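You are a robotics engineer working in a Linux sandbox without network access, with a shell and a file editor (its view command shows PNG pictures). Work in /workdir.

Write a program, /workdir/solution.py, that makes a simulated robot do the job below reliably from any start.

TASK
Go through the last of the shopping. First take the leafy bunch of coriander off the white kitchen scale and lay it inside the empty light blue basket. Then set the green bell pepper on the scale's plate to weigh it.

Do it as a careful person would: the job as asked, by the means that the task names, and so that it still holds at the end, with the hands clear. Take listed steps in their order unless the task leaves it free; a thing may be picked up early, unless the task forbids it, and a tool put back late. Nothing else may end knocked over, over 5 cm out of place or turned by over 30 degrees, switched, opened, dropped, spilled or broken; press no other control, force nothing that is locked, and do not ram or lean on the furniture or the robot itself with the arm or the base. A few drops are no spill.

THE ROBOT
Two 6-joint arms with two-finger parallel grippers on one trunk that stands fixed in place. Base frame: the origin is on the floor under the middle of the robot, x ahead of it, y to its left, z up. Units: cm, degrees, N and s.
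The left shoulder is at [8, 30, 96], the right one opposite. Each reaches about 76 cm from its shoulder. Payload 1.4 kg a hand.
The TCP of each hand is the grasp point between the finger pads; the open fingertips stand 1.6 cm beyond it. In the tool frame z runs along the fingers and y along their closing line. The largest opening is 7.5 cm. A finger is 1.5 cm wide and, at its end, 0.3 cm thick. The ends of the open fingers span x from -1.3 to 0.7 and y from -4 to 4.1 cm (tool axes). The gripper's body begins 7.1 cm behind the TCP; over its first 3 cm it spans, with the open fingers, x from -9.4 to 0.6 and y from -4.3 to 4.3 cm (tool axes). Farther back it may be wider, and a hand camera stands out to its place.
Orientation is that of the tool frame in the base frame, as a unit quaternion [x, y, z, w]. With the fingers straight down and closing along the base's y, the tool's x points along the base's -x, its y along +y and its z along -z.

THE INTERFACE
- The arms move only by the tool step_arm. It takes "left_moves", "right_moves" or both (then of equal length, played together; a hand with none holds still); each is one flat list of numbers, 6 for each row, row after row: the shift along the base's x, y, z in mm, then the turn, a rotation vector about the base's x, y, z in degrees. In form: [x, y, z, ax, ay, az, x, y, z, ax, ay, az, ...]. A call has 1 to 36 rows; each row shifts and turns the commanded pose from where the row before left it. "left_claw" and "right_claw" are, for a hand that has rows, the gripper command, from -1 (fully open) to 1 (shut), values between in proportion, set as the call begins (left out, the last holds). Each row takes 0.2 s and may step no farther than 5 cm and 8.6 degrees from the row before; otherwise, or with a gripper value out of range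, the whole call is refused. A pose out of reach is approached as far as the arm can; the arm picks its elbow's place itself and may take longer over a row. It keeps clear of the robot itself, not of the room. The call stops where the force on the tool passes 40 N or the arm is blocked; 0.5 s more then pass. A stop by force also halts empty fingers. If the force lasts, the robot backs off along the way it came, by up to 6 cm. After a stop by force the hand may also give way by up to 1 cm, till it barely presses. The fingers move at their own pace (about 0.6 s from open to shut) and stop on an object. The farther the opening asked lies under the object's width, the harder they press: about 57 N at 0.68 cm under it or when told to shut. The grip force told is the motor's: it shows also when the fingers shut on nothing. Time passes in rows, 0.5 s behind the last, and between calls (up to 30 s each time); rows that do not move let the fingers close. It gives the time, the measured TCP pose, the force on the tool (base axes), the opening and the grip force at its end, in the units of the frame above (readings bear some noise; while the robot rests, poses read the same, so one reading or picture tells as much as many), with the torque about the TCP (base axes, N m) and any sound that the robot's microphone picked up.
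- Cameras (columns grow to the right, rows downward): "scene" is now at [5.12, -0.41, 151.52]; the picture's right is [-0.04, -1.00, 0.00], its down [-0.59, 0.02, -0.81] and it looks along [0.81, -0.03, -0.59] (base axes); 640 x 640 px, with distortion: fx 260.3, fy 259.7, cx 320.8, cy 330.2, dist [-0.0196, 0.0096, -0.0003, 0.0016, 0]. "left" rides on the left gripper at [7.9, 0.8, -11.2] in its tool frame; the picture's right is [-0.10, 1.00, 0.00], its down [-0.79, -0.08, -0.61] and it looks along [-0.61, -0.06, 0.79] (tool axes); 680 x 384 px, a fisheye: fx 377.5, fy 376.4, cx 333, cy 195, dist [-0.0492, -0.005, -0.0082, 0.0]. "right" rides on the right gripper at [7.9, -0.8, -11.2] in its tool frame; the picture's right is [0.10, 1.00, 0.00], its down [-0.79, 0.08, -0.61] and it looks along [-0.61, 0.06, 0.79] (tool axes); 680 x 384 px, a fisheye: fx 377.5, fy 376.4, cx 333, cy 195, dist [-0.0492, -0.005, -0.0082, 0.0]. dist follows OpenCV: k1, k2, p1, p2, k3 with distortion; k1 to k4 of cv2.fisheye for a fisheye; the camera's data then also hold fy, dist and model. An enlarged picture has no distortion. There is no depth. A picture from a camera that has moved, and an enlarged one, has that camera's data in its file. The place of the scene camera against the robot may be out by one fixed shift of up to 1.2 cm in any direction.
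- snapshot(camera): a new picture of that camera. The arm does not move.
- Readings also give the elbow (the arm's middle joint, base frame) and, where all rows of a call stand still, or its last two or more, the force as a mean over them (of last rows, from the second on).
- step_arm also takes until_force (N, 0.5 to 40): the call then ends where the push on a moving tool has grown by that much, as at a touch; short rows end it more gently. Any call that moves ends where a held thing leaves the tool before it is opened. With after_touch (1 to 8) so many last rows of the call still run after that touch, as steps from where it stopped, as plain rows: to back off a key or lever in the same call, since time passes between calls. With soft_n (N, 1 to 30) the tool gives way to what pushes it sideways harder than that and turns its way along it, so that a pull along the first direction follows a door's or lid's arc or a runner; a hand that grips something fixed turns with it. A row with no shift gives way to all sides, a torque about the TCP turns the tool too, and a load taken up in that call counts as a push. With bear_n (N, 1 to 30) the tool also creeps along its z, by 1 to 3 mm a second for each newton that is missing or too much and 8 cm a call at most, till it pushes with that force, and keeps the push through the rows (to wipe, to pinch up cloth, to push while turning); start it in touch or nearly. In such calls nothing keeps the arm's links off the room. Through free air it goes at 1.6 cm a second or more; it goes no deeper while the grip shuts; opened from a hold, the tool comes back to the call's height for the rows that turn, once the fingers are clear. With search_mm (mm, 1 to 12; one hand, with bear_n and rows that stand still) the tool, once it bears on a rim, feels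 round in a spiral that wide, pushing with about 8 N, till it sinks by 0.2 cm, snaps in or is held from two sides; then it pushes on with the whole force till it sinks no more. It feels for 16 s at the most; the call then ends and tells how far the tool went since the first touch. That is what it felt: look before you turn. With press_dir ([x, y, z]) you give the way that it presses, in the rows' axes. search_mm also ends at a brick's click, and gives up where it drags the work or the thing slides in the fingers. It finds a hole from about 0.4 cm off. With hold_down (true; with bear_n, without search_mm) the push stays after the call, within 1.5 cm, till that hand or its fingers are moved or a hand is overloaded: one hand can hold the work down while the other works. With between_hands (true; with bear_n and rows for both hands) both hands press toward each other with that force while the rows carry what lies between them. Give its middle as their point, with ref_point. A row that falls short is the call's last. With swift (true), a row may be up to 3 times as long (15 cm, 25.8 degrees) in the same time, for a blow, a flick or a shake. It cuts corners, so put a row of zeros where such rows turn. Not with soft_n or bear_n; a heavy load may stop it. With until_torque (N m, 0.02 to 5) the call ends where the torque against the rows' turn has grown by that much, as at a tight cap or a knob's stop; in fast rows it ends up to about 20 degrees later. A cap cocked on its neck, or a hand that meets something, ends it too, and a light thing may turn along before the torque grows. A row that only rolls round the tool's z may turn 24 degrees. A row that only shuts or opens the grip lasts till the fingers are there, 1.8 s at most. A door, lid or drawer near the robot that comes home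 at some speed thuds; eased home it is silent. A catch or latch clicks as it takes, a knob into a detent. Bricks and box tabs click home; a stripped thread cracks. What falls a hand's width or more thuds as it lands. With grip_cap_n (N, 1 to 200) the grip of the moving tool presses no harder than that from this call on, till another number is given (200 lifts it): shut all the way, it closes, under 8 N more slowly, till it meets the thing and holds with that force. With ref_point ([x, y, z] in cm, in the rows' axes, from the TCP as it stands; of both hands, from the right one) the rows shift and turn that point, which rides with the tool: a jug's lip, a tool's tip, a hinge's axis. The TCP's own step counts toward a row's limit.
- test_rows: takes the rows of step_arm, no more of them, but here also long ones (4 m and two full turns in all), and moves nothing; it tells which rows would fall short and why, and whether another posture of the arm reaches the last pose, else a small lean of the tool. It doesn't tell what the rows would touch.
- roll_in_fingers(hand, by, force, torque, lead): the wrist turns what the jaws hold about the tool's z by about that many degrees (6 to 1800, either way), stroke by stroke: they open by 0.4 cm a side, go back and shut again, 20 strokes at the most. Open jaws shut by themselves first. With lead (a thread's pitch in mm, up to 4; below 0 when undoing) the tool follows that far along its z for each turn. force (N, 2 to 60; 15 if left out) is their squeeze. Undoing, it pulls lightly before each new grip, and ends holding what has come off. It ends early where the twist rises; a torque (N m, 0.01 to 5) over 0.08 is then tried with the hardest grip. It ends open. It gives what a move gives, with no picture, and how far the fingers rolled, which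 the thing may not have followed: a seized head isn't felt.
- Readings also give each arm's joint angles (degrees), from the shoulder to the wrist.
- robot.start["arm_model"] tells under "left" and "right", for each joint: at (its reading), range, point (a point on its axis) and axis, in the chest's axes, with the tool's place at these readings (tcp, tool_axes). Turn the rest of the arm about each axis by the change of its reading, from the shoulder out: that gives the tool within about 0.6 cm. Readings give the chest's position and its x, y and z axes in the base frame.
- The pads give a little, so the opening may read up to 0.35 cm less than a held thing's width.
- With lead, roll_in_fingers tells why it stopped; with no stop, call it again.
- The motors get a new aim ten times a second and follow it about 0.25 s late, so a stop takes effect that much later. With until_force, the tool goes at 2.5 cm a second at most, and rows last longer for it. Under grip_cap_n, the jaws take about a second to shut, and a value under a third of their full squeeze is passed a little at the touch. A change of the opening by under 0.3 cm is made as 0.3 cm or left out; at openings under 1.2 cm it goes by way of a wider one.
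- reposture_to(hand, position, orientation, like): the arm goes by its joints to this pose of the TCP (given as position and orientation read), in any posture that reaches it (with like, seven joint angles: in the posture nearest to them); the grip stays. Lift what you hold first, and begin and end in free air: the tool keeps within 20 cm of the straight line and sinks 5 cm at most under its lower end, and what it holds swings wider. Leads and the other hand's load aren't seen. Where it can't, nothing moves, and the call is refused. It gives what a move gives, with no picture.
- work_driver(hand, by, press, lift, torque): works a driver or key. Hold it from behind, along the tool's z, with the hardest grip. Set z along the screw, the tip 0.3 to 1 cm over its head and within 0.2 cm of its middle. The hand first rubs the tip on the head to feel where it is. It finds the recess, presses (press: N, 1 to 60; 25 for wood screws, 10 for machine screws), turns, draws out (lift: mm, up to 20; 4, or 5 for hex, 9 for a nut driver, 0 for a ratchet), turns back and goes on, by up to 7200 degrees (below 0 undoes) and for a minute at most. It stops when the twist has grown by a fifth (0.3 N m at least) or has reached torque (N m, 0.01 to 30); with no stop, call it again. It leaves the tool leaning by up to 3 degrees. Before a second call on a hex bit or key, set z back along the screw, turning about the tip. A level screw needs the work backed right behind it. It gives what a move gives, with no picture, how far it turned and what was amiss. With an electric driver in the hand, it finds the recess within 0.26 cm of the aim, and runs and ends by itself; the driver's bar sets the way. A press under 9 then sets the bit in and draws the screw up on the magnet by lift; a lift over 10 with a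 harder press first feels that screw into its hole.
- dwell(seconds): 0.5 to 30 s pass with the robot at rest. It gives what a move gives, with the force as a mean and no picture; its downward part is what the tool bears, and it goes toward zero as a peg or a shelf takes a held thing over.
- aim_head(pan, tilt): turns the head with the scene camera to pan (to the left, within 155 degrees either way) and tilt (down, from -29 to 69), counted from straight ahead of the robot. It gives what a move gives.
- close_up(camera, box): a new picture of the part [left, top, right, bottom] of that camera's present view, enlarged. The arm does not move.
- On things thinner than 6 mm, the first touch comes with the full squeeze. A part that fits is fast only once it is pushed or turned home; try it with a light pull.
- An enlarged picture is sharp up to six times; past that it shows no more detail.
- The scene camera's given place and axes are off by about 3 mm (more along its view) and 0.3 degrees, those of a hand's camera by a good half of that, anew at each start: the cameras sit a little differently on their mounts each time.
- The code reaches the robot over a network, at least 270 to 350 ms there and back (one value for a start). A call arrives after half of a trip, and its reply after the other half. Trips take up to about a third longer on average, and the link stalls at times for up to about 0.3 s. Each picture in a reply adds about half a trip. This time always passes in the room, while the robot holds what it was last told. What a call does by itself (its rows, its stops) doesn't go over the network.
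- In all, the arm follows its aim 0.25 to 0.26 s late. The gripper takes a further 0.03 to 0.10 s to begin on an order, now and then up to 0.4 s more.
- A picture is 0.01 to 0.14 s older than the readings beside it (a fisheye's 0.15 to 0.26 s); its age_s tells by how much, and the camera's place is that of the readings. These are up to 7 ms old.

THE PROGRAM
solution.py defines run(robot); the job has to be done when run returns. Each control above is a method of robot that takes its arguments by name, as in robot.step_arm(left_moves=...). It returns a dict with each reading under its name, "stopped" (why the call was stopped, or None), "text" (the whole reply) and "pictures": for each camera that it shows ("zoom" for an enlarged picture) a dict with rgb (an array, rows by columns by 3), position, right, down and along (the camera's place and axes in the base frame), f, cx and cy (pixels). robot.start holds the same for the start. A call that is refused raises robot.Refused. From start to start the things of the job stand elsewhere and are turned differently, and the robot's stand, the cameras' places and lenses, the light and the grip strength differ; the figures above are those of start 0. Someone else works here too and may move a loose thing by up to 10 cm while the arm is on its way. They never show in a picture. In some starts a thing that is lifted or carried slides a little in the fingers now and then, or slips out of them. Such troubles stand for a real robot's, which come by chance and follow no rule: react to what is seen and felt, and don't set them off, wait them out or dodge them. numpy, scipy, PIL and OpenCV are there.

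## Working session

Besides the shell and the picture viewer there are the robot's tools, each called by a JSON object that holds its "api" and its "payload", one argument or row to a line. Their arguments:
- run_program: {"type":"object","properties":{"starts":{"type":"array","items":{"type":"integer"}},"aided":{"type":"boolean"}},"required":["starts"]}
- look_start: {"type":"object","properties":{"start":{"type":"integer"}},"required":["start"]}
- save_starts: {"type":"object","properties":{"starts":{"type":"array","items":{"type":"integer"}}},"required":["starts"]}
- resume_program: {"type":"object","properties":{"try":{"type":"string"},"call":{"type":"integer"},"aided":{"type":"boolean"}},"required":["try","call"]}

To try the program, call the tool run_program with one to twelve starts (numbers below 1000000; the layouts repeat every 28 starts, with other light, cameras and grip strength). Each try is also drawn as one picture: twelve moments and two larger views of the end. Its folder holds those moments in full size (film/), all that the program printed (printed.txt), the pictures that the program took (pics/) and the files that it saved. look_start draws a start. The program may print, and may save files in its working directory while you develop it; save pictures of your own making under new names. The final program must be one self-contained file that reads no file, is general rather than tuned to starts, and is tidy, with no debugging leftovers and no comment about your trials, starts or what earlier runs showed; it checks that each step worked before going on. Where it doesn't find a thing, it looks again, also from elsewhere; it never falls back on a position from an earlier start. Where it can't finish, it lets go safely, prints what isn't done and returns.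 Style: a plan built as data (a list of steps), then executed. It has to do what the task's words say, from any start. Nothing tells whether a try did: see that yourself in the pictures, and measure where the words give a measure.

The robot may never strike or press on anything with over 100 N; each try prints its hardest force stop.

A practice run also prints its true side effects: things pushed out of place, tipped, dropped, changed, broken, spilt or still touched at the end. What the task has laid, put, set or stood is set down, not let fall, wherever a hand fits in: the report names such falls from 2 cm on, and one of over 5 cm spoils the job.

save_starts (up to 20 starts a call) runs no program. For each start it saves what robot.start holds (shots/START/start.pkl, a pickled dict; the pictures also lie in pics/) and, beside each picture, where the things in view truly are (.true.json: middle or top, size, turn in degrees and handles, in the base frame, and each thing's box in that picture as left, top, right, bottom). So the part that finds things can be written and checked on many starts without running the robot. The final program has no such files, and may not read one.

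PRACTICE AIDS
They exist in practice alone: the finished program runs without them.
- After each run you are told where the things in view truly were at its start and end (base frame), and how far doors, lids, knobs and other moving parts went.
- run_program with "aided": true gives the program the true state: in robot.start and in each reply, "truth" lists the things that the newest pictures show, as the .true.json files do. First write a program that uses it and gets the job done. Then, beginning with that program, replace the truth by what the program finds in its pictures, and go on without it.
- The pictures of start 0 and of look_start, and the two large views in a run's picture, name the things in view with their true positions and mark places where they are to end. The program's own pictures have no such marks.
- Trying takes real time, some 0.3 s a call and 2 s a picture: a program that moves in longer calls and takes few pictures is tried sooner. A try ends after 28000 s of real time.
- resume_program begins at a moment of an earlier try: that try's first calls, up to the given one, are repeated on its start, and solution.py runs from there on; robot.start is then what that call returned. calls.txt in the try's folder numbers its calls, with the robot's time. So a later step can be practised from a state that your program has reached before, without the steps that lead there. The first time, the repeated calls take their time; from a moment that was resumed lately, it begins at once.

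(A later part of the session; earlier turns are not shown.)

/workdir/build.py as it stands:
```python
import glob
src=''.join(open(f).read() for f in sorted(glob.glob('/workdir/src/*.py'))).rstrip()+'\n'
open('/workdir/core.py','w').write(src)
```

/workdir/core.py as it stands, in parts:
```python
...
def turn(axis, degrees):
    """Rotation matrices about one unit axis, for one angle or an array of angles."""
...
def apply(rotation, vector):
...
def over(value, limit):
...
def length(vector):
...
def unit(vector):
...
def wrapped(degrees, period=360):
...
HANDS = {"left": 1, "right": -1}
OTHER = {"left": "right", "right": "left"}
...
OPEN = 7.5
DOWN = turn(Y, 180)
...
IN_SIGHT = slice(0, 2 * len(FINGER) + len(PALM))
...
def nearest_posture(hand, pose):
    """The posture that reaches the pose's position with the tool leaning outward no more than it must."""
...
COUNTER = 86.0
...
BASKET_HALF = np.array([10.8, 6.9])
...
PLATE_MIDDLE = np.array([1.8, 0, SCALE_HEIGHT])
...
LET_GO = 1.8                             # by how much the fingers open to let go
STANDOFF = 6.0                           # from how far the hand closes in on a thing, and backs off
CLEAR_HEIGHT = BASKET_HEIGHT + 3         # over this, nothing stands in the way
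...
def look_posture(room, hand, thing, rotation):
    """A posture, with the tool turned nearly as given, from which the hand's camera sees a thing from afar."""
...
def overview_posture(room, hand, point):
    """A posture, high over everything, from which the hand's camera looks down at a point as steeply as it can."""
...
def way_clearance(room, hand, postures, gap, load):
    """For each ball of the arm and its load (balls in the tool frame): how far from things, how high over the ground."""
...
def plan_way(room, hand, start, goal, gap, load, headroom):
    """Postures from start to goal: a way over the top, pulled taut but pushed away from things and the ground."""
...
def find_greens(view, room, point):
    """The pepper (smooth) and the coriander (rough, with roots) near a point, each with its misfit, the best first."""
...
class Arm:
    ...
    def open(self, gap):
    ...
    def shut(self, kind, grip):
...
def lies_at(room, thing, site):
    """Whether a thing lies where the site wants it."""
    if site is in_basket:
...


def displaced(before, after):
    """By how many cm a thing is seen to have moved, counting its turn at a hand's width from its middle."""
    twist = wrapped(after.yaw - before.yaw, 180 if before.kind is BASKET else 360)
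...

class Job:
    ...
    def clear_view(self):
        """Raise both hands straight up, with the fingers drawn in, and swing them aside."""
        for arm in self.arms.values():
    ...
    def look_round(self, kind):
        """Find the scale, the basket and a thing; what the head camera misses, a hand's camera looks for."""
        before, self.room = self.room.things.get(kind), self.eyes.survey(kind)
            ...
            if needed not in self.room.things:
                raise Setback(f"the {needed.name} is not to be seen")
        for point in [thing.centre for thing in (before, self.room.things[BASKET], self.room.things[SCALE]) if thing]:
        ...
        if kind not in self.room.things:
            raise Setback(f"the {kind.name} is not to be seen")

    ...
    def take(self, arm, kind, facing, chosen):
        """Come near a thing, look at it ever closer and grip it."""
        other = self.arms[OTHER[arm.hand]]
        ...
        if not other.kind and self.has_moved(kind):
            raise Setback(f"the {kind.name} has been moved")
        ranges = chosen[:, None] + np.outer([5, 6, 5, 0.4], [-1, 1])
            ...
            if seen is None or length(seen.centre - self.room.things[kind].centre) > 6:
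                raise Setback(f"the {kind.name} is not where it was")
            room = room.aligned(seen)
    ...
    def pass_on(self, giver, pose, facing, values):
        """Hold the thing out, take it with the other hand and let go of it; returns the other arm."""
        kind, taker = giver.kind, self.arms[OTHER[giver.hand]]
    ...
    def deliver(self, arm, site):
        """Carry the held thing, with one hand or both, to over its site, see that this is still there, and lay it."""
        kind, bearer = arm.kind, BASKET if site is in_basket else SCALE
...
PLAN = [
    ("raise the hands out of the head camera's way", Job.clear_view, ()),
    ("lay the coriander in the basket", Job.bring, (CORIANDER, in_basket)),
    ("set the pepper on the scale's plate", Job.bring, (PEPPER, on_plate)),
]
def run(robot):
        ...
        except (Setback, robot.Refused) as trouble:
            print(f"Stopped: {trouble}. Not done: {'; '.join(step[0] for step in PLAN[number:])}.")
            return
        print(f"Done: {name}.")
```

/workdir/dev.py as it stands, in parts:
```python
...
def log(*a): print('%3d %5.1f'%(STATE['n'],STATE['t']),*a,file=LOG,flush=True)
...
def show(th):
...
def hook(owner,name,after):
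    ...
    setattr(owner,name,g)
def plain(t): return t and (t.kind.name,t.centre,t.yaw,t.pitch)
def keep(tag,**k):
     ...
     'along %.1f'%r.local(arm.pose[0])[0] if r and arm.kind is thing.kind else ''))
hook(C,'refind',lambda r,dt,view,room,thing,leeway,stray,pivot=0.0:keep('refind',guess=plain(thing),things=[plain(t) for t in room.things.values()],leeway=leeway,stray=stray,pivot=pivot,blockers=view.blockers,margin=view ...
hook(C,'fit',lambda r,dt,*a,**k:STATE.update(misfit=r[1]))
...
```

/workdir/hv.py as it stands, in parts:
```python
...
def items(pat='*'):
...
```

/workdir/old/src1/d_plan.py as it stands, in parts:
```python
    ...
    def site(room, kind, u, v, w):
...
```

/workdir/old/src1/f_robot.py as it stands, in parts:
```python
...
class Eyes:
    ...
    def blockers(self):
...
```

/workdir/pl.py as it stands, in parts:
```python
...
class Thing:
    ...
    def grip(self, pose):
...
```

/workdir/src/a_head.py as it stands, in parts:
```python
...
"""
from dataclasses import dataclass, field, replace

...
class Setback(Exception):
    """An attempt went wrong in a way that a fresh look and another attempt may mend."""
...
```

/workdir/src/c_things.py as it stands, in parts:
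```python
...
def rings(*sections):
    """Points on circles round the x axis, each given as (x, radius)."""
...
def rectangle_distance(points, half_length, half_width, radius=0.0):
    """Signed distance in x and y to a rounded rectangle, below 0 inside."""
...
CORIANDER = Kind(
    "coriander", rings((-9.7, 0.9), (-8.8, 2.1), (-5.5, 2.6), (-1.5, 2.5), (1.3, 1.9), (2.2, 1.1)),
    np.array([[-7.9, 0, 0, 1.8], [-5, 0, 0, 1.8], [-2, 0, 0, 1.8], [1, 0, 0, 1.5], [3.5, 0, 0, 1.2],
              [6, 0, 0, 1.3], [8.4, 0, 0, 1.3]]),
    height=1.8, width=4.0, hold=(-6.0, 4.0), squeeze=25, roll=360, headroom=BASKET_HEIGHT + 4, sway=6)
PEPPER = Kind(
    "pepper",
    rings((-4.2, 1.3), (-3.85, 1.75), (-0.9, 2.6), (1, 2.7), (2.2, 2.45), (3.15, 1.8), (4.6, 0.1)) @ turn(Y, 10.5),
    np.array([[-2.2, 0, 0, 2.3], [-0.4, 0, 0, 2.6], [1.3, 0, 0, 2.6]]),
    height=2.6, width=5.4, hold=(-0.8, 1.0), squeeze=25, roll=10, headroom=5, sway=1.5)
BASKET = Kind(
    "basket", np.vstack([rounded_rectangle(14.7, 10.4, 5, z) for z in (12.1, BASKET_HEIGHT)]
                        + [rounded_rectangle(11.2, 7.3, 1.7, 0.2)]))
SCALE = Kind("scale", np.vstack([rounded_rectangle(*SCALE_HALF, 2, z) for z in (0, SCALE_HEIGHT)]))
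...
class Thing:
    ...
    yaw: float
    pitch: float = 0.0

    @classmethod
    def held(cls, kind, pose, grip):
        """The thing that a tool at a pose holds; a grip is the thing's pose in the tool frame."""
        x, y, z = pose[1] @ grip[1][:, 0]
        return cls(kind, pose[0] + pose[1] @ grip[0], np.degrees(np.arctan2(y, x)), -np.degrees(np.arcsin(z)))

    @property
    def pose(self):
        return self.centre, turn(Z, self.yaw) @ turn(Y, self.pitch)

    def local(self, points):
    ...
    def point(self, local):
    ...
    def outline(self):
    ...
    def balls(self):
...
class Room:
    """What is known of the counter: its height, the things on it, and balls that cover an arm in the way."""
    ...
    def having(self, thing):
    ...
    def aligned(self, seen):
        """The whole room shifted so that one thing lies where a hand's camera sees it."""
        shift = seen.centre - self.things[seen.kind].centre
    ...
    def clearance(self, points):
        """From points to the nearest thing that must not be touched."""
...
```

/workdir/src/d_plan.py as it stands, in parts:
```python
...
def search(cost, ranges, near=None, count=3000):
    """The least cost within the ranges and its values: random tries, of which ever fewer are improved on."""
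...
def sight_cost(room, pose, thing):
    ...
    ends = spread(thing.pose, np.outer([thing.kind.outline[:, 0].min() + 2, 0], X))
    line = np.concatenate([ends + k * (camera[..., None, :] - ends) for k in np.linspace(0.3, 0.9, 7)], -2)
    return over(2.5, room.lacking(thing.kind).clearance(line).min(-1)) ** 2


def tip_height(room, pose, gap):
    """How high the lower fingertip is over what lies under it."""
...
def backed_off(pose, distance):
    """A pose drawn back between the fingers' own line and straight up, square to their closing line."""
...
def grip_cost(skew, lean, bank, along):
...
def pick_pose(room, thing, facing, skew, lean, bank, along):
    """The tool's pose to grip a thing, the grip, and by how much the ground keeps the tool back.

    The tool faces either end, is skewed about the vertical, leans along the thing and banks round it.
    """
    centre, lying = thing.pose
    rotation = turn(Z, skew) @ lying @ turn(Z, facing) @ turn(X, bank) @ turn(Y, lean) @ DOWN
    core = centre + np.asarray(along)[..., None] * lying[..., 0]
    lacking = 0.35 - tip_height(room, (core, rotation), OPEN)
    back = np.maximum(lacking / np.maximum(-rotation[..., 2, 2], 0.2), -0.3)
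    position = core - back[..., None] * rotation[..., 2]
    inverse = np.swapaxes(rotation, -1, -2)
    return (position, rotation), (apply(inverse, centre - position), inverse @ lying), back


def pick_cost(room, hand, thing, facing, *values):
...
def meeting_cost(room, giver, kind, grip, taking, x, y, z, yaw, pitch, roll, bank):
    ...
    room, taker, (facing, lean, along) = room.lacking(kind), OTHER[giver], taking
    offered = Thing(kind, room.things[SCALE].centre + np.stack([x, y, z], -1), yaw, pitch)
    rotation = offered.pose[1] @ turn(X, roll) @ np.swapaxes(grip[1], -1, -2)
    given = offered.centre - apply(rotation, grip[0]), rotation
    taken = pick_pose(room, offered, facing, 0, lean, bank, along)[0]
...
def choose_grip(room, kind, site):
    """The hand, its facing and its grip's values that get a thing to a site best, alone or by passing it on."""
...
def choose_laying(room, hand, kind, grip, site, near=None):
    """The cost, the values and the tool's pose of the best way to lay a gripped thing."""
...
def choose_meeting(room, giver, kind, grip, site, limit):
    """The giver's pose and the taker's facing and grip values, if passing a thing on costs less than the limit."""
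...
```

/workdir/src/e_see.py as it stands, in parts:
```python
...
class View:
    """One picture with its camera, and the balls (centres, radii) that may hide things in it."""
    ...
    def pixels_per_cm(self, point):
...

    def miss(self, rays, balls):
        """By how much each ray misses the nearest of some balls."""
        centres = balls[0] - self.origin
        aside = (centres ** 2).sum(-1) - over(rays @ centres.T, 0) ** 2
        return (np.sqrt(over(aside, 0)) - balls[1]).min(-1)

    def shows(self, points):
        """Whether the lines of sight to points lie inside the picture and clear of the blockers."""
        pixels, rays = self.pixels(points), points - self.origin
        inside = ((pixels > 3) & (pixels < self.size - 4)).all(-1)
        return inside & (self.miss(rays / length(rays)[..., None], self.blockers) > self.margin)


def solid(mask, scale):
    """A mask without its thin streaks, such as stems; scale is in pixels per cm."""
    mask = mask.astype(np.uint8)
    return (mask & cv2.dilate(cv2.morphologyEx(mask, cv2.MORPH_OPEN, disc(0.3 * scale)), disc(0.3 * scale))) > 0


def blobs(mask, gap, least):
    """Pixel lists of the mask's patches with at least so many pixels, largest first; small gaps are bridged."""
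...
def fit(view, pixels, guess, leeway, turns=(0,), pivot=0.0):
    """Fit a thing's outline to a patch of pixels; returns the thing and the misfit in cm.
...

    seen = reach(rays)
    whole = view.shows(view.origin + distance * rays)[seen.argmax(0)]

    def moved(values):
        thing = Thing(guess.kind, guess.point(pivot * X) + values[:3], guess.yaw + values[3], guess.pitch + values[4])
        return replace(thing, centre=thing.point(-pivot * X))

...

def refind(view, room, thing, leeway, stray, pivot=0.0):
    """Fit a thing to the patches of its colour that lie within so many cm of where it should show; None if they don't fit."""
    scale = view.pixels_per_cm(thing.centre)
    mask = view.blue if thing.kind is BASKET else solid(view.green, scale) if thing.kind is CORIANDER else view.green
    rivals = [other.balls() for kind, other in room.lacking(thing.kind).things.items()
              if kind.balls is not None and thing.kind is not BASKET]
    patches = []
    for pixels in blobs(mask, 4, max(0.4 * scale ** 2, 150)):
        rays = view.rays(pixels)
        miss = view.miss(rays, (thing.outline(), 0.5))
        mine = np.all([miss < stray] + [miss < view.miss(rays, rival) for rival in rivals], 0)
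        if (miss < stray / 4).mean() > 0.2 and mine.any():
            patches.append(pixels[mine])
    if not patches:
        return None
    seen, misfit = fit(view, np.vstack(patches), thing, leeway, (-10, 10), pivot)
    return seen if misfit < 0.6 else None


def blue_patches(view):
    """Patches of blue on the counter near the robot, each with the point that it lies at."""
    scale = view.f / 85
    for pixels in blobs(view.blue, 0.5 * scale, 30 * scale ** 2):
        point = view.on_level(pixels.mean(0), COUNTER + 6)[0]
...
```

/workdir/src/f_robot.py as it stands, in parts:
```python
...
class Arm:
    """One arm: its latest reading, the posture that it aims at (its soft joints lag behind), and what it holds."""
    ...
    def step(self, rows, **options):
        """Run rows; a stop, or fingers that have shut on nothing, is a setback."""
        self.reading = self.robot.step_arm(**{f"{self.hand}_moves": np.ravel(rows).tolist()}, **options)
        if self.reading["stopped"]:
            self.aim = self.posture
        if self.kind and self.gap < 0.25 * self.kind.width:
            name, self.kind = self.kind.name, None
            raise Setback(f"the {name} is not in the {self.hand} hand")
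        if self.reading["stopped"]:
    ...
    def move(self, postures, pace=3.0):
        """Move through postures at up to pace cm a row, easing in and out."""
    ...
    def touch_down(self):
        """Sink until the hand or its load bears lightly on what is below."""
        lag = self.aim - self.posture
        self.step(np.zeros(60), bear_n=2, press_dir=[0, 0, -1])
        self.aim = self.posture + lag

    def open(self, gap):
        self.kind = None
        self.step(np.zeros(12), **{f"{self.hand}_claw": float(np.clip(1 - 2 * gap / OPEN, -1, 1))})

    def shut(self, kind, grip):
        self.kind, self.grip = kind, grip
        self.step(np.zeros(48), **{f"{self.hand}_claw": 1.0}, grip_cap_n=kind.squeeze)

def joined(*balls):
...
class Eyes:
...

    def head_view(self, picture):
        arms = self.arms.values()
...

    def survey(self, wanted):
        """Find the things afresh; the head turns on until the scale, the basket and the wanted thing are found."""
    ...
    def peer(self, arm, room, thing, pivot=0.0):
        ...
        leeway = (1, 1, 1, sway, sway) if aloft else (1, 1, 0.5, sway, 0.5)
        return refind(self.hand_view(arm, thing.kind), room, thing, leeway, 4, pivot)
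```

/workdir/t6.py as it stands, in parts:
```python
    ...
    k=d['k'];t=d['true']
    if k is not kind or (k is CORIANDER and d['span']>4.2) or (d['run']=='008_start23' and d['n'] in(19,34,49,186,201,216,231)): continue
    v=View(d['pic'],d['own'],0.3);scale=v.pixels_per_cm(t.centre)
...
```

```bash
cd /workdir && mkdir -p old/src2 && cp src/* old/src2/ && python3 - <<'E'
import re
def sub(f,a,b):
    s=open(f).read();assert s.count(a)==1,(f,a,s.count(a));open(f,'w').write(s.replace(a,b))
f='src/c_things.py'
sub(f,'''    "coriander", rings((-9.7, 0.9), (-8.8, 2.1), (-5.5, 2.6), (-1.5, 2.5), (1.3, 1.9), (2.2, 1.1)),
''','''    "coriander", rings((-9.7, 0.9), (-8.3, 1.95), (-5.5, 2.5), (-1.5, 2.5), (0.9, 2.05), (1.7, 0.95)) * [1, 1, 0.57],
''')
sub(f,'rings((-4.2, 1.3), (-3.85, 1.75), (-0.9, 2.6), (1, 2.7), (2.2, 2.45), (3.15, 1.8), (4.6, 0.1))','rings((-4.15, 1.5), (-3.75, 1.85), (-0.9, 2.65), (0.6, 2.7), (1.9, 2.3), (3, 1.5), (4.55, 0.1))')
sub(f,'''    pitch: float = 0.0

''','''    pitch: float = 0.0
    roll: float = 0.0

''')
sub(f,'''        x, y, z = pose[1] @ grip[1][:, 0]
        return cls(kind, pose[0] + pose[1] @ grip[0], np.degrees(np.arctan2(y, x)), -np.degrees(np.arcsin(z)))
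''','''        angles = Rotation.from_matrix(pose[1] @ grip[1]).as_euler("ZYX", degrees=True)
        return cls(kind, pose[0] + pose[1] @ grip[0], *angles)
''')
sub(f,'return self.centre, turn(Z, self.yaw) @ turn(Y, self.pitch)','return self.centre, turn(Z, self.yaw) @ turn(Y, self.pitch) @ turn(X, self.roll)')
sub(f,'''        """The whole room shifted so that one thing lies where a hand's camera sees it."""''','''        """The whole room shifted so that one of its things lies where an arm's own senses have it."""''')
f='src/d_plan.py'
sub(f,'''for k in np.linspace(0.3, 0.9, 7)], -2)
    return over(2.5, room.lacking(thing.kind).clearance(line).min(-1)) ** 2
''','''for k in np.linspace(0.3, 1, 9)], -2)
    return (over(3, room.lacking(thing.kind).clearance(line)) ** 2).sum(-1) / 2
''')
sub(f,'''    The tool faces either end, is skewed about the vertical, leans along the thing and banks round it.
    """
    centre, lying = thing.pose
    rotation = turn(Z, skew) @ lying @ turn(Z, facing) @ turn(X, bank) @ turn(Y, lean) @ DOWN
    core = centre + np.asarray(along)[..., None] * lying[..., 0]
    lacking = 0.35 - tip_height(room, (core, rotation), OPEN)
    back = np.maximum(lacking / np.maximum(-rotation[..., 2, 2], 0.2), -0.3)
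    position = core - back[..., None] * rotation[..., 2]
    inverse = np.swapaxes(rotation, -1, -2)
    return (position, rotation), (apply(inverse, centre - position), inverse @ lying), back
''','''    The tool faces either end, leans along the thing, banks round it and is skewed about the vertical;
    the fingers take the skew out as they shut.
    """
    centre, lying = thing.pose
    square = lying @ turn(X, -thing.roll) @ turn(Z, facing) @ turn(X, bank) @ turn(Y, lean) @ DOWN
    rotation, inverse = turn(Z, skew) @ square, np.swapaxes(square, -1, -2)
    offset = np.asarray(along)[..., None] * lying[..., 0]
    lacking = 0.35 - tip_height(room, (centre + offset, rotation), OPEN)
    back = np.maximum(lacking / np.maximum(-rotation[..., 2, 2], 0.2), -0.4)
    position = centre + offset - back[..., None] * rotation[..., 2]
    return (position, rotation), (back[..., None] * Z - apply(inverse, offset), inverse @ lying), back
''')
sub(f,'''    offered = Thing(kind, room.things[SCALE].centre + np.stack([x, y, z], -1), yaw, pitch)
    rotation = offered.pose[1] @ turn(X, roll) @ np.swapaxes(grip[1], -1, -2)
''','''    offered = Thing(kind, room.things[SCALE].centre + np.stack([x, y, z], -1), yaw, pitch, roll)
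    rotation = offered.pose[1] @ np.swapaxes(grip[1], -1, -2)
''')
f='src/e_see.py'
sub(f,'''    def miss(self, rays, balls):
        """By how much each ray misses the nearest of some balls."""
        centres = balls[0] - self.origin
        aside = (centres ** 2).sum(-1) - over(rays @ centres.T, 0) ** 2
        return (np.sqrt(over(aside, 0)) - balls[1]).min(-1)

    def shows(self, points):
        """Whether the lines of sight to points lie inside the picture and clear of the blockers."""
        pixels, rays = self.pixels(points), points - self.origin
        inside = ((pixels > 3) & (pixels < self.size - 4)).all(-1)
        return inside & (self.miss(rays / length(rays)[..., None], self.blockers) > self.margin)
''','''    def shows(self, points):
        """Whether the lines of sight to points lie inside the picture and clear of the blockers."""
        pixels, sight, centres = self.pixels(points), points - self.origin, self.blockers[0] - self.origin
        along = unit(sight) @ centres.T
        nearest = np.clip(along, 0, length(sight)[..., None])
        miss = np.sqrt(over((centres ** 2).sum(-1) - along ** 2 + (along - nearest) ** 2, 0)) - self.blockers[1]
        return ((pixels > 3) & (pixels < self.size - 4)).all(-1) & (miss.min(-1) > self.margin)

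    def silhouette(self, thing, shift=0):
        hull = cv2.convexHull((self.pixels(thing.outline()) + shift).astype(np.int32))
        return cv2.fillConvexPoly(np.zeros(self.green.shape, np.uint8), hull, 1)
''')
sub(f,'whole = view.shows(view.origin + distance * rays)','whole = view.shows(view.origin + (distance + 1) * rays)')
sub(f,'''        thing = Thing(guess.kind, guess.point(pivot * X) + values[:3], guess.yaw + values[3], guess.pitch + values[4])
''','''        thing = replace(guess, centre=guess.point(pivot * X) + values[:3], yaw=guess.yaw + values[3],
                        pitch=guess.pitch + values[4])
''')
s=open(f).read();a=s.index('def refind');b=s.index('def blue_patches')
s=s[:a]+'''def refind(view, room, thing, leeway, stray, pivot=0.0):
    """Fit a thing that shows within so many cm of where it should; None if nothing there fits.

    The things of its colour are first shifted together onto that colour, to tell which pixels are whose.
    """
    scale = view.pixels_per_cm(thing.centre)
    mask = view.blue if thing.kind is BASKET else solid(view.green, scale) if thing.kind is CORIANDER else view.green
    kin = [thing] + [other for kind, other in room.things.items() if {kind, thing.kind} == {CORIANDER, PEPPER}]
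    reach, drawing = int(stray * scale), np.max([view.silhouette(other) for other in kin], 0)
    shifts = np.indices((2 * reach + 1,) * 2).T - reach
    overlap = cv2.matchTemplate(np.pad(mask, reach).astype(np.float32), drawing.astype(np.float32), cv2.TM_CCORR)
    shift = shifts.reshape(-1, 2)[np.argmax(overlap - 0.3 * (shifts ** 2).sum(-1))]
    gaps = [cv2.distanceTransform(1 - view.silhouette(other, shift), cv2.DIST_L2, 3) for other in kin]
    mine = mask & (gaps[0] < stray / 2 * scale) & np.all([gaps[0] < gap for gap in gaps[1:]], 0)
    patches = [pixels for pixels in blobs(mine, 4, max(0.4 * scale ** 2, 150))
               if (gaps[0][pixels[:, 1], pixels[:, 0]] == 0).mean() > 0.4]
    if not patches:
        return None
    seen, misfit = fit(view, np.vstack(patches), thing, leeway, (-10, 10), pivot)
    return seen if misfit < 0.6 else None


'''+s[b:]
open(f,'w').write(s)
E
python3 build.py; cat > t7.py <<'E'
"""refind on all saved hand pictures: error across and along the view, after allowing for nothing"""
from hv import *
import sys
from vw import thing,sheet,draw
np.set_printoptions(precision=1,suppress=True,linewidth=200)
M={};f0=C.fit
def f(*a,**k): r=f0(*a,**k);M['m']=r[1];return r
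C.fit=f
ims=[]
for d in items(sys.argv[1]):
    k=d['k'];t=d['true'];v=View(d['pic'],d['own'],0.3);M['m']=-1
    g=thing(d['guess']) if 'things' in d else Thing(k,*d['guess'][:2])
    room=Room({x.kind:x for x in map(thing,d.get('things',[]))})
    s=C.refind(v,room,g,d.get('leeway',(1,1,0.5,k.sway,0.5)),4,d.get('pivot',0))
    u=unit(t.centre-v.origin)
    print(d['run'],d['n'],k.name[:4],'%.2f'%M['m'],s and ((s.centre-t.centre),'range %.1f yaw %.0f p %.0f span %.1f'%((s.centre-t.centre)@u,wrapped(s.yaw-t.yaw),s.pitch,d['span'])))
E
export OMP_NUM_THREADS=1 OPENBLAS_NUM_THREADS=1; python3 t7.py '009*' | sed 's/array//;s/009_start//' | head -24; python3 tsee.py
```

```text
2 17 cori 0.12 (([ 0.4,  0.7, -0.2]), 'range -0.5 yaw 5 p -0 span 3.7')
2 19 cori 0.14 (([ 0.3, -0.2, -0.6]), 'range 0.6 yaw 2 p 0 span 3.7')
2 24 cori 0.11 (([ 0.8, -0.5, -0.6]), 'range 0.7 yaw 4 p 0 span 3.7')
2 31 cori 0.14 (([ 0.5, -0.5, -0.5]), 'range 0.7 yaw 1 p -1 span 3.6')
2 35 cori 0.23 (([-0.4, -1.2, -0.4]), 'range 0.0 yaw -13 p -10 span 8.2')
2 38 cori inf None
2 43 cori 0.23 (([-0.3, -1.4, -0.3]), 'range 0.2 yaw -14 p -13 span 8.9')
2 46 cori inf None
2 52 cori 0.21 (([-0.2, -1.3, -0.3]), 'range 0.2 yaw -14 p -15 span 9.3')
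2 55 cori inf None
2 61 cori 0.21 (([-0.2, -1.2, -0.3]), 'range 0.1 yaw -14 p -16 span 9.6')
2 64 cori inf None
2 69 cori 0.22 (([-0.4, -1.3, -0.4]), 'range 0.0 yaw -14 p -16 span 9.6')
2 72 cori inf None
2 77 cori 0.19 (([-0.2, -1.2, -0.4]), 'range 0.1 yaw -14 p -18 span 10.2')
2 80 cori inf None
2 85 cori 0.17 (([-0.1, -1.3, -0.5]), 'range 0.1 yaw -14 p -17 span 10.2')
2 88 cori inf None
23 19 cori 0.15 (([-0.5, -0.7, -0.1]), 'range -0.6 yaw -1 p 0 span 3.7')
23 21 cori 0.11 (([-1. , -0.6,  0.2]), 'range -0.9 yaw -5 p 0 span 3.7')
23 24 cori 0.17 (([-0.8,  0.3, -0. ]), 'range -0.2 yaw -7 p 0 span 3.7')
23 43 cori -1.00 None
23 57 cori -1.00 None
23 71 cori 0.15 (([-0.4, -0.6, -0.1]), 'range -0.4 yaw 0 p 0 span 3.7')
0 basket [-0.6 -0.5 -0.8] scale [-0.7  0.1  0. ] spots [54.9  2.3] [61.2 28.9]
      010 coriander [-0.5 -0.3  1.9] 0.19 roots 0.65
      011 pepper [-0.8  0.   0.3] 0.14 roots 0.00
1 basket [ 1.1 -1.9 -0.8] scale [ 0.7 -1.2  0. ] spots [61.5  4.8] [76.8 16.9]
      010 pepper [ 0.8 -1.  -1.8] 0.14 roots 0.00
      010 coriander [ 1.1 -1.3  2.1] 0.20 roots 0.67
      011 pepper [ 0.8 -1.  -1.2] 0.13 roots 0.00
2 basket [ 0.5  0.4 -0.4] scale [0.  0.9 0. ] spots [60.7 25.7] [62.  46.3]
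      011 pepper [-0.2  1.3 -2.3] 0.13 roots 0.00
26 basket [-0.1 -0.1 -0.5] scale [-0.   0.3  0. ] spots [49.   9.8] [53.1 24.9] [ 83.2 -52.7]
      010 coriander [0.1 0.1 2.3] 0.19 roots 0.64
      011 pepper [-0.2  0.2 -1.4] 0.11 roots 0.00
27 basket [ 0.1 -0.3 -0.9] scale [0.  0.1 0. ] spots [50.5 14.4] [65.1 21.8]
      010 pepper [ 0.1 -0.3 -0. ] 0.11 roots 0.00
      010 coriander [ 0.2 -0.2  2. ] 0.19 roots 0.68
      011 pepper [ 0.  -0.3 -0.1] 0.11 roots 0.00
3 basket [ 2.1 -1.1  0.8] scale [ 1.7 -0.1  0. ] spots [52.3 -6.5] [45.3 12.8]
      010 coriander [ 2.1 -0.2  2.8] 0.18 roots 0.74
      011 pepper [ 1.6  0.3 -0.2] 0.09 roots 0.00
4 basket [ 1.  -0.4 -0.9] scale [0.3 0.3 0. ] spots [56.1 -2.9] [57.8 17.2] [ 84.  -57.8]
      010 coriander [0.7 0.1 2.9] 0.19 roots 0.69
      011 pepper [ 0.1  0.4 -0.1] 0.14 roots 0.00
5 basket [ 1.4 -0.4  0.2] scale [0.9 0.  0. ] spots [57.8  4.3] [78.5 16.8]
      010 pepper [ 1.1 -0.1  2.1] 0.08 roots 0.00
      010 coriander [ 1.4 -0.3  2.1] 0.19 roots 0.69
      011 pepper [ 1.2 -0.1  2.5] 0.08 roots 0.00
6 basket [ 0.7 -0.5  0.1] scale [ 0.3 -0.2  0. ] spots [56.  13.1] [52.5 35.8] [ 84.3 -54. ]
      011 pepper [ 0.1 -0.5  0.4] 0.12 roots 0.00
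7 basket [-0.2  0.4  0.7] scale [-0.1  0.7  0. ] spots [44.3 10.2] [60.1 19.8] [ 78.3 -51.4] [ 81.2 -47.9]
      010 pepper [-0.4  0.9 -1.2] 0.13 roots 0.00
      010 coriander [0.1 0.5 2.1] 0.18 roots 0.68
      011 pepper [-0.4  0.9 -1.5] 0.13 roots 0.00
```

```bash
cd /workdir && rm -f view/a.png && cat > t8.py <<'E'
from vw import *
D={d['n']:d for d in load(sys.argv[1])};ims=[]
for n in sys.argv[2:]:
    d=D[int(n)];v=view(d);im=np.ascontiguousarray(d['pic']['rgb']).copy()
    for c,r in zip(*d['blockers']):
        if (c-v.origin)@v.axes[2]>3: cv2.circle(im,tuple(int(x) for x in v.pixels(c[None])[0]),int(r*v.pixels_per_cm(c)),(0,255,255),1)
    d=dict(d,pic=dict(d['pic'],rgb=im));ims.append(draw(d))
sheet(ims,2)
E
python3 t8.py 009_start2 38 80
```

```text
(no output)
```

View /workdir/view/a.png

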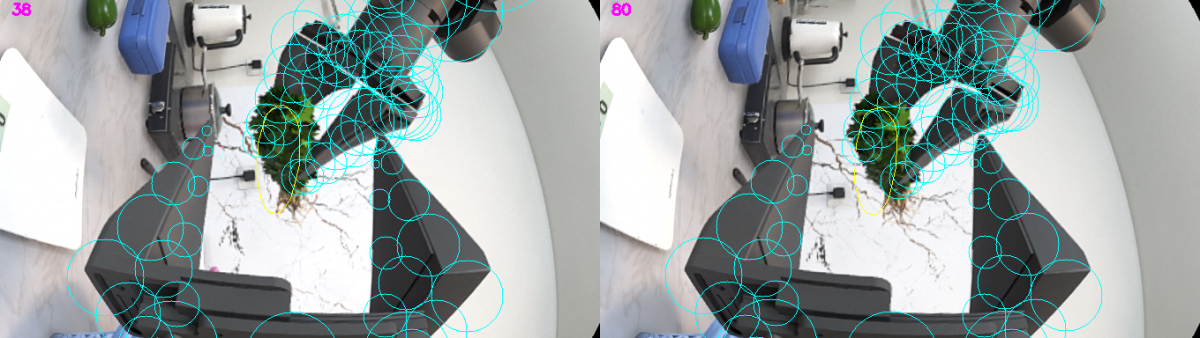

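```bash
cd /workdir && python3 - <<'E'
def sub(f,a,b):
    s=open(f).read();assert s.count(a)==1,(f,a,s.count(a));open(f,'w').write(s.replace(a,b))
f='src/e_see.py'
sub(f,'''    seen = reach(rays)
    whole = view.shows(view.origin + (distance + 1) * rays)[seen.argmax(0)]
''','''    seen, sight = reach(rays), guess.outline() - view.origin
    whole = view.shows(view.origin + length(sight)[reach(sight).argmax(0), None] * rays[seen.argmax(0)])
''')
E
python3 build.py; export OMP_NUM_THREADS=1 OPENBLAS_NUM_THREADS=1; python3 t7.py '009*' | sed 's/array//;s/009_start//' | sed -n '5,18p;24,50p';python3 t7.py '008*' | sed 's/array//;s/008_start//' | grep cori
```

```text
2 35 cori 0.23 (([-0.4, -1.2, -0.4]), 'range 0.0 yaw -13 p -10 span 8.2')
2 38 cori 0.30 (([-1.5, -0.9, -2.5]), 'range -2.0 yaw 6 p 5 span 8.1')
2 43 cori 0.23 (([-0.3, -1.4, -0.3]), 'range 0.2 yaw -14 p -13 span 8.9')
2 46 cori 0.33 (([-0.7, -0.9, -2.4]), 'range -1.3 yaw 2 p 2 span 9.0')
2 52 cori 0.21 (([-0.2, -1.3, -0.3]), 'range 0.2 yaw -14 p -15 span 9.3')
2 55 cori 0.31 (([-0.6, -0.8, -2.3]), 'range -1.2 yaw 4 p 1 span 9.3')
2 61 cori 0.20 (([-0.2, -1.2, -0.3]), 'range 0.1 yaw -14 p -16 span 9.6')
2 64 cori 0.32 (([-0.4, -0.7, -2.4]), 'range -1.1 yaw 4 p 1 span 9.6')
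2 69 cori 0.21 (([-0.4, -1.3, -0.4]), 'range 0.0 yaw -14 p -16 span 9.6')
2 72 cori 0.31 (([-0.6, -0.8, -2.5]), 'range -1.2 yaw 4 p 2 span 9.6')
2 77 cori 0.19 (([-0.2, -1.2, -0.4]), 'range 0.1 yaw -14 p -18 span 10.2')
2 80 cori 0.32 (([ 0.1, -0.7, -2.4]), 'range -0.6 yaw 2 p -0 span 10.2')
2 85 cori 0.17 (([-0.1, -1.3, -0.5]), 'range 0.1 yaw -14 p -17 span 10.2')
2 88 cori 0.49 (([ 0.2,  0.4, -0.5]), 'range 0.2 yaw 6 p -16 span 10.2')
23 71 cori 0.15 (([-0.4, -0.6, -0.1]), 'range -0.4 yaw 0 p 0 span 3.7')
23 73 cori 0.11 (([ 0.2,  0.9, -0.7]), 'range 1.2 yaw 1 p -0 span 3.7')
23 76 cori 0.23 (([ 0.3,  0.2, -0.8]), 'range 0.7 yaw -2 p -0 span 3.7')
23 83 cori 0.40 (([ 0.7,  0.5, -0.5]), 'range 0.8 yaw 7 p 4 span 3.8')
23 85 cori 0.37 (([ 1.5, -0. , -0.4]), 'range 1.2 yaw 14 p 21 span 9.2')
23 95 cori 0.14 (([ 1. ,  0.1, -0.3]), 'range 0.9 yaw 2 p -0 span 3.7')
23 109 pepp 0.07 (([ 0.7, -0.6, -0.1]), 'range 0.7 yaw 2 p -0 span 8.2')
23 111 pepp 0.10 (([ 0.5, -0.4, -0.2]), 'range 0.6 yaw 2 p -0 span 8.2')
23 116 pepp 0.11 (([ 0.5, -0.4, -0.1]), 'range 0.5 yaw 2 p -0 span 8.2')
23 123 pepp 0.12 (([ 0.3, -0.3,  0. ]), 'range 0.3 yaw 1 p -2 span 8.5')
23 125 pepp 0.10 (([ 0.2, -0.9,  0.3]), 'range 0.3 yaw 2 p 3 span 7.7')
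23 136 pepp 0.11 (([ 0.4, -0.8,  0.3]), 'range 0.4 yaw 2 p -0 span 8.2')
14 19 cori 0.15 (([0.1, 0.4, 0.5]), 'range -0.2 yaw 0 p 0 span 3.7')
14 21 cori 0.16 (([0.1, 0.4, 0.4]), 'range -0.1 yaw 0 p 0 span 3.7')
14 24 cori 0.18 (([0.1, 0.3, 0.5]), 'range -0.3 yaw 1 p 0 span 3.7')Traceback (most recent call last):
  File "/workdir/t7.py", line 12, in <module>
    g=thing(d['guess']) if 'things' in d else Thing(k,*d['guess'][:2])
                                                       ~^^^^^^^^^
KeyError: 'guess'
```

```bash
cd /workdir && python3 - <<'E'
def sub(f,a,b):
    s=open(f).read();assert s.count(a)==1,(f,a,s.count(a));open(f,'w').write(s.replace(a,b))
sub('src/a_head.py','from dataclasses','from contextlib import suppress\nfrom dataclasses')
f='src/f_robot.py'
sub(f,'''        self.reading = self.robot.step_arm(**{f"{self.hand}_moves": np.ravel(rows).tolist()}, **options)
''','''        try:
            self.reading = self.robot.step_arm(**{f"{self.hand}_moves": np.ravel(rows).tolist()}, **options)
        except self.robot.Refused as refusal:
            self.aim = self.posture
            raise Setback(f"the {self.hand} arm refused a move ({refusal})") from refusal
''')
sub(f,'''        lag = self.aim - self.posture
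        self.step(np.zeros(60), bear_n=2, press_dir=[0, 0, -1])
        self.aim = self.posture + lag
''','''        lag = self.aim - self.posture
        for _ in range(8):
            height = self.pose[0][2]
            self.step(np.zeros((12, 6)), bear_n=2, press_dir=[0, 0, -1])
            self.aim = self.posture + lag
            if height - self.pose[0][2] < 2.5:
                return

    def back_off(self):
        self.slide(backed_off(self.pose, STANDOFF), 1.0)
''')
sub(f,'self.step(np.zeros(12),','self.step(np.zeros((2, 6)),')
sub(f,'self.step(np.zeros(48),','self.step(np.zeros((8, 6)),')
s=open(f).read();a=s.index('    def head_view');b=s.index('    def survey')
s=s[:a]+'''    def blockers(self, kind):
        """Balls that cover both arms and what they hold, other than the kind of thing looked for."""
        arms = self.arms.values()
        return joined(*(arm.balls() for arm in arms), *(arm.held.balls() for arm in arms if arm.kind not in (None, kind)))

    def wide(self, pan, tilt):
        self.robot.aim_head(pan=pan, tilt=tilt)
        return View(self.robot.snapshot(camera="scene")["pictures"]["scene"], self.blockers(None), 1.5)

    def close(self, point, size, kind=None):
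        """An enlarged picture of so many cm round a point."""
        distance = np.hypot(*point[:2]) - np.hypot(*self.lens["position"][:2])
        height = self.lens["position"][2] - point[2]
        self.robot.aim_head(pan=float(np.degrees(np.arctan2(point[1], point[0]))),
                            tilt=float(min(np.degrees(np.arctan2(height, distance)), 68)))
        half = size / 2 * self.lens["f"] / np.hypot(distance, height)
        box = [int(self.lens[axis] + side * half) for side in (-1, 1) for axis in ("cx", "cy")]
        return View(self.robot.close_up(camera="scene", box=box)["pictures"]["zoom"], self.blockers(kind), 1.5)

    def hand_view(self, arm):
        (centres, radii), other = arm.balls(), self.arms[OTHER[arm.hand]].balls()
        blockers = joined((centres[IN_SIGHT], radii[IN_SIGHT]), (other[0], other[1] + 0.7))
        return View(self.robot.snapshot(camera=arm.hand)["pictures"][arm.hand], blockers, 0.3)

'''+s[b:]
s=s.replace('refind(self.hand_view(arm, thing.kind), room','refind(self.hand_view(arm), room')
s=s.rstrip()+'''

    def sight_load(self, room, arm):
        """Where the head camera sees what a hand holds, which is not quite where the joints' readings put it."""
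        held = arm.held
        return refind(self.close(held.centre, 40, held.kind), room, held, (1.5, 1.5, 0.7, 3, 3), 4)


'''
open(f,'w').write(s)
E
cat > src/g_job.py <<'E'
# ---------------------------------------------------------------- the job

ATTEMPTS = 8


def lies_at(room, thing, site):
    """Whether a thing lies where the site wants it."""
    if site is in_basket:
        return rectangle_distance(room.things[BASKET].local(thing.outline()), *BASKET_HALF).max() < 3.5
    return np.abs(room.things[SCALE].local(thing.centre) - PLATE_MIDDLE)[:2].max() < 4.5


def displaced(before, after):
    """By how many cm a thing is seen to have moved, counting its turn at a hand's width from its middle."""
    twist = wrapped(after.yaw - before.yaw, 180 if before.kind is BASKET else 360)
    return length(after.centre - before.centre) + 6 * abs(np.radians(twist))


class Job:
    def __init__(self, robot):
        self.arms = {hand: Arm(robot, hand) for hand in HANDS}
        self.eyes = Eyes(robot, self.arms)
        self.room = Room()
        self.laid = {}     # for each kind that was let go at its site: whether the hand's camera saw it lie there

    def clear_view(self):
        """Raise both hands straight up, with the fingers drawn in, and swing them aside."""
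        for arm in self.arms.values():
            arm.open(1.5)
            position, rotation = arm.pose
            arm.slide((np.r_[position[:2], max(position[2], COUNTER + CLEAR_HEIGHT + 6)], rotation))
            arm.move([arm.park])

    def way(self, arm, room, posture):
        room = replace(room.lacking(arm.kind), arm=self.arms[OTHER[arm.hand]].balls())
        headroom = arm.kind.headroom if arm.kind else CLEAR_HEIGHT
        return plan_way(room, arm.hand, arm.posture, posture, arm.gap, arm.load(), headroom)

    def withdraw(self, arm):
        arm.move(self.way(arm, self.room, arm.park))

    def clear_hands(self):
        """Take an empty hand away from wherever a setback has left it."""
        for arm in self.arms.values():
            if not arm.kind and np.abs(arm.aim - arm.park).max() > 10:
                arm.back_off()
                self.withdraw(arm)

    def look_round(self, kind):
        """Find the scale, the basket and a thing; what the head camera misses, a hand's camera looks for."""
        before, self.room = self.room.things.get(kind), self.eyes.survey(kind)
        for needed in (SCALE, BASKET):
            if needed not in self.room.things:
                raise Setback(f"the {needed.name} is not to be seen")
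        for point in [thing.centre for thing in (before, self.room.things[BASKET], self.room.things[SCALE]) if thing]:
            if kind in self.room.things or self.laid.get(kind):
                return
            arm = self.arms["left" if point[1] > 0 else "right"]
            arm.move(self.way(arm, self.room, overview_posture(self.room, arm.hand, point)))
            matches = find_greens(self.eyes.hand_view(arm), self.room, np.r_[point[:2], COUNTER])
            self.room = self.room.having(next((thing for thing, _ in matches if thing.kind is kind), None))
            self.withdraw(arm)
        if kind not in self.room.things:
            raise Setback(f"the {kind.name} is not to be seen")

    def has_moved(self, kind):
        seen = self.eyes.glance(self.room, kind)
        if seen is None or displaced(self.room.things[kind], seen) < 2:
            return False
        self.room = self.room.having(seen)
        return True

    def take(self, arm, kind, facing, chosen):
        """Come near a thing, look at it ever closer and grip it."""
        other = self.arms[OTHER[arm.hand]]
        room, chosen = replace(self.room, arm=other.balls()), np.array(chosen)
        pose = pick_pose(room, room.things[kind], facing, *chosen)[0]
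        arm.open(OPEN)
        arm.move(self.way(arm, room, look_posture(room, arm.hand, room.things[kind], pose[1])))
        if not other.kind and self.has_moved(kind):
            raise Setback(f"the {kind.name} has been moved")
        ranges = chosen[:, None] + np.outer([5, 6, 5, 0.4], [-1, 1])
        for standoff in (STANDOFF, 3, 0):
            seen = self.eyes.peer(arm, room, room.things[kind])
            if seen is None or length(seen.centre - self.room.things[kind].centre) > 6:
                raise Setback(f"the {kind.name} is not where it was")
            room = room.aligned(seen)
            values = search(lambda *v: pick_cost(room, arm.hand, seen, facing, *v)[0]
                            + 9 * grip_cost(*(np.stack(v, -1) - chosen).T), ranges, count=700)[1]
            pose, grip, _ = pick_pose(room, seen, facing, *values)
            (arm.slide if standoff == STANDOFF else arm.settle)(backed_off(pose, standoff))
        arm.shut(kind, (grip[0] + (pose[0] - arm.pose[0]) @ pose[1] * (X + Z), grip[1]))

    def check_grip(self, arm):
        """See how far the thing has slid and swung between the finger pads."""
        (position, rotation), before = arm.pose, arm.held
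        seen = self.eyes.peer(arm, Room(level=-100), before, pivot=before.local(position)[0])
        if seen:
            swing = Rotation.from_matrix(rotation.T @ seen.pose[1] @ arm.grip[1].T).as_rotvec(degrees=True)[1]
            arm.grip = (seen.centre - position) @ rotation * (X + Z), turn(Y, swing) @ arm.grip[1]

    def pick_up(self, kind, site):
        hand, facing, values = choose_grip(self.room, kind, site)
        arm = self.arms[hand]
        self.take(arm, kind, facing, values)
        self.laid.pop(kind, None)
        arm.slide((arm.pose[0] + 3 * Z, arm.pose[1]), 1.0)
        self.check_grip(arm)
        return arm

    def pass_on(self, giver, pose, facing, values):
        """Hold the thing out, take it with the other hand and let go of it; returns the other arm."""
        kind, taker = giver.kind, self.arms[OTHER[giver.hand]]
        giver.move(self.way(giver, self.room, nearest_posture(giver.hand, pose)), 2.0)
        giver.settle(pose)
        self.check_grip(giver)
        self.room = self.room.having(giver.held)
        self.take(taker, kind, facing, values)
        giver.open(OPEN)
        giver.back_off()
        self.withdraw(giver)
        self.check_grip(taker)
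        return taker

    def deliver(self, arm, site):
        """Carry the held thing, with one hand or both, to over its site, see that this is still there, and lay it."""
        kind = arm.kind
        for _ in range(4):
            cost, values, pose = choose_laying(self.room, arm.hand, kind, arm.grip, site)
            meeting = choose_meeting(self.room, arm.hand, kind, arm.grip, site, cost)
            if meeting:
                arm = self.pass_on(arm, *meeting)
                cost, values, pose = choose_laying(self.room, arm.hand, kind, arm.grip, site)
            way = self.way(arm, self.room, nearest_posture(arm.hand, (pose[0] + 2 * Z, pose[1])))
            heights = way_clearance(self.room, arm.hand, way, arm.gap, arm.load())[1].min(-1)
            brink = np.flatnonzero(heights > min(heights.max(), kind.headroom) - 2)[-1]
            arm.move(way[:brink + 1], 2.0)
            self.check_grip(arm)
            if not self.has_moved(BASKET if site is in_basket else SCALE):
                break
        seen = self.eyes.sight_load(self.room, arm)
        self.lay(arm, self.room.having(seen or arm.held).aligned(arm.held), site, values)

    def lay(self, arm, room, site, near=None):
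        """Lower the held thing till it bears on its site, let go, and see where it lies."""
        position, rotation = choose_laying(room, arm.hand, arm.kind, arm.grip, site, near)[2]
        arm.move(self.way(arm, room, nearest_posture(arm.hand, (position + 2.5 * Z, rotation))), 1.5)
        arm.settle((position + 1.5 * Z, rotation))
        arm.touch_down()
        if arm.pose[0][2] > position[2] + 4:
            raise Setback(f"something keeps the {arm.kind.name} from going down")
        laid = replace(arm.held, pitch=0.0)
        self.room, self.laid[laid.kind] = room.having(laid), False
        arm.open(arm.gap + LET_GO)
        arm.back_off()
        seen = self.eyes.peer(arm, room, laid)
        self.room, self.laid[laid.kind] = room.having(seen or laid), bool(seen and lies_at(room, seen, site))
        self.withdraw(arm)

    def is_done(self, kind, site, choosy):
        """Look afresh whether a thing lies at its site. While choosy, one that merely fell there doesn't count."""
        self.look_round(kind)
        thing = self.room.things.get(kind)
        return not thing or lies_at(self.room, thing, site) and (kind in self.laid or not choosy)

    def bring(self, kind, site):
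        """Bring a thing to a site, in as many attempts as it takes until it is seen to lie there."""
        for left in range(ATTEMPTS, -1, -1):
            try:
                self.clear_hands()
                holder = next((arm for arm in self.arms.values() if arm.kind), None)
                if not holder and self.is_done(kind, site, choosy=left > 2):
                    return
                if left:
                    self.deliver(holder or self.pick_up(kind, site), site)
            except Setback as setback:
                print(f"Setback: {setback}.")
        raise Setback(f"no success in {ATTEMPTS} attempts")

    def give_up(self):
        """Set down what a hand still holds, on the scale or else right below, and take the hands away."""
        for arm in self.arms.values():
            with suppress(Setback):
                if arm.kind and SCALE in self.room.things:
                    self.lay(arm, self.room, on_plate)
            with suppress(Setback):
                if arm.kind:
                    arm.touch_down()
                    arm.open(arm.gap + LET_GO)
        with suppress(Setback):
            self.clear_hands()


PLAN = [
    ("raise the hands out of the head camera's way", Job.clear_view, ()),
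    ("lay the coriander in the basket", Job.bring, (CORIANDER, in_basket)),
    ("set the pepper on the scale's plate", Job.bring, (PEPPER, on_plate)),
]


def run(robot):
    job = Job(robot)
    for number, (name, action, arguments) in enumerate(PLAN):
        try:
            action(job, *arguments)
        except (Setback, robot.Refused) as trouble:
            job.give_up()
            print(f"Stopped: {trouble}. Not done: {'; '.join(step[0] for step in PLAN[number:])}.")
            return
        print(f"Done: {name}.")
E
python3 build.py; python3 - <<'E'
s=open('/workdir/dev.py').read()
s=s.replace("def plain(t): return t and (t.kind.name,t.centre,t.yaw,t.pitch)","def plain(t): return t and (t.kind.name,t.centre,t.yaw,t.pitch,t.roll)")
s=s.replace("hook(C,'refind'","hook(Eyes,'sight_load',lambda r,dt,s,room,arm:log('LOAD',show(r),'misfit %.2f'%STATE.get('misfit',-1),'| read',show(arm.held)))\nhook(Arm,'touch_down',lambda r,dt,s:log('touched',s.pose[0]))\nhook(C,'refind'")
open('/workdir/dev.py','w').write(s)
E
python3 -c "import core"; cat solution.py
```

```text
import sys; sys.path.insert(0,'/workdir')
import dev
def run(robot):
    dev.run(robot)
```

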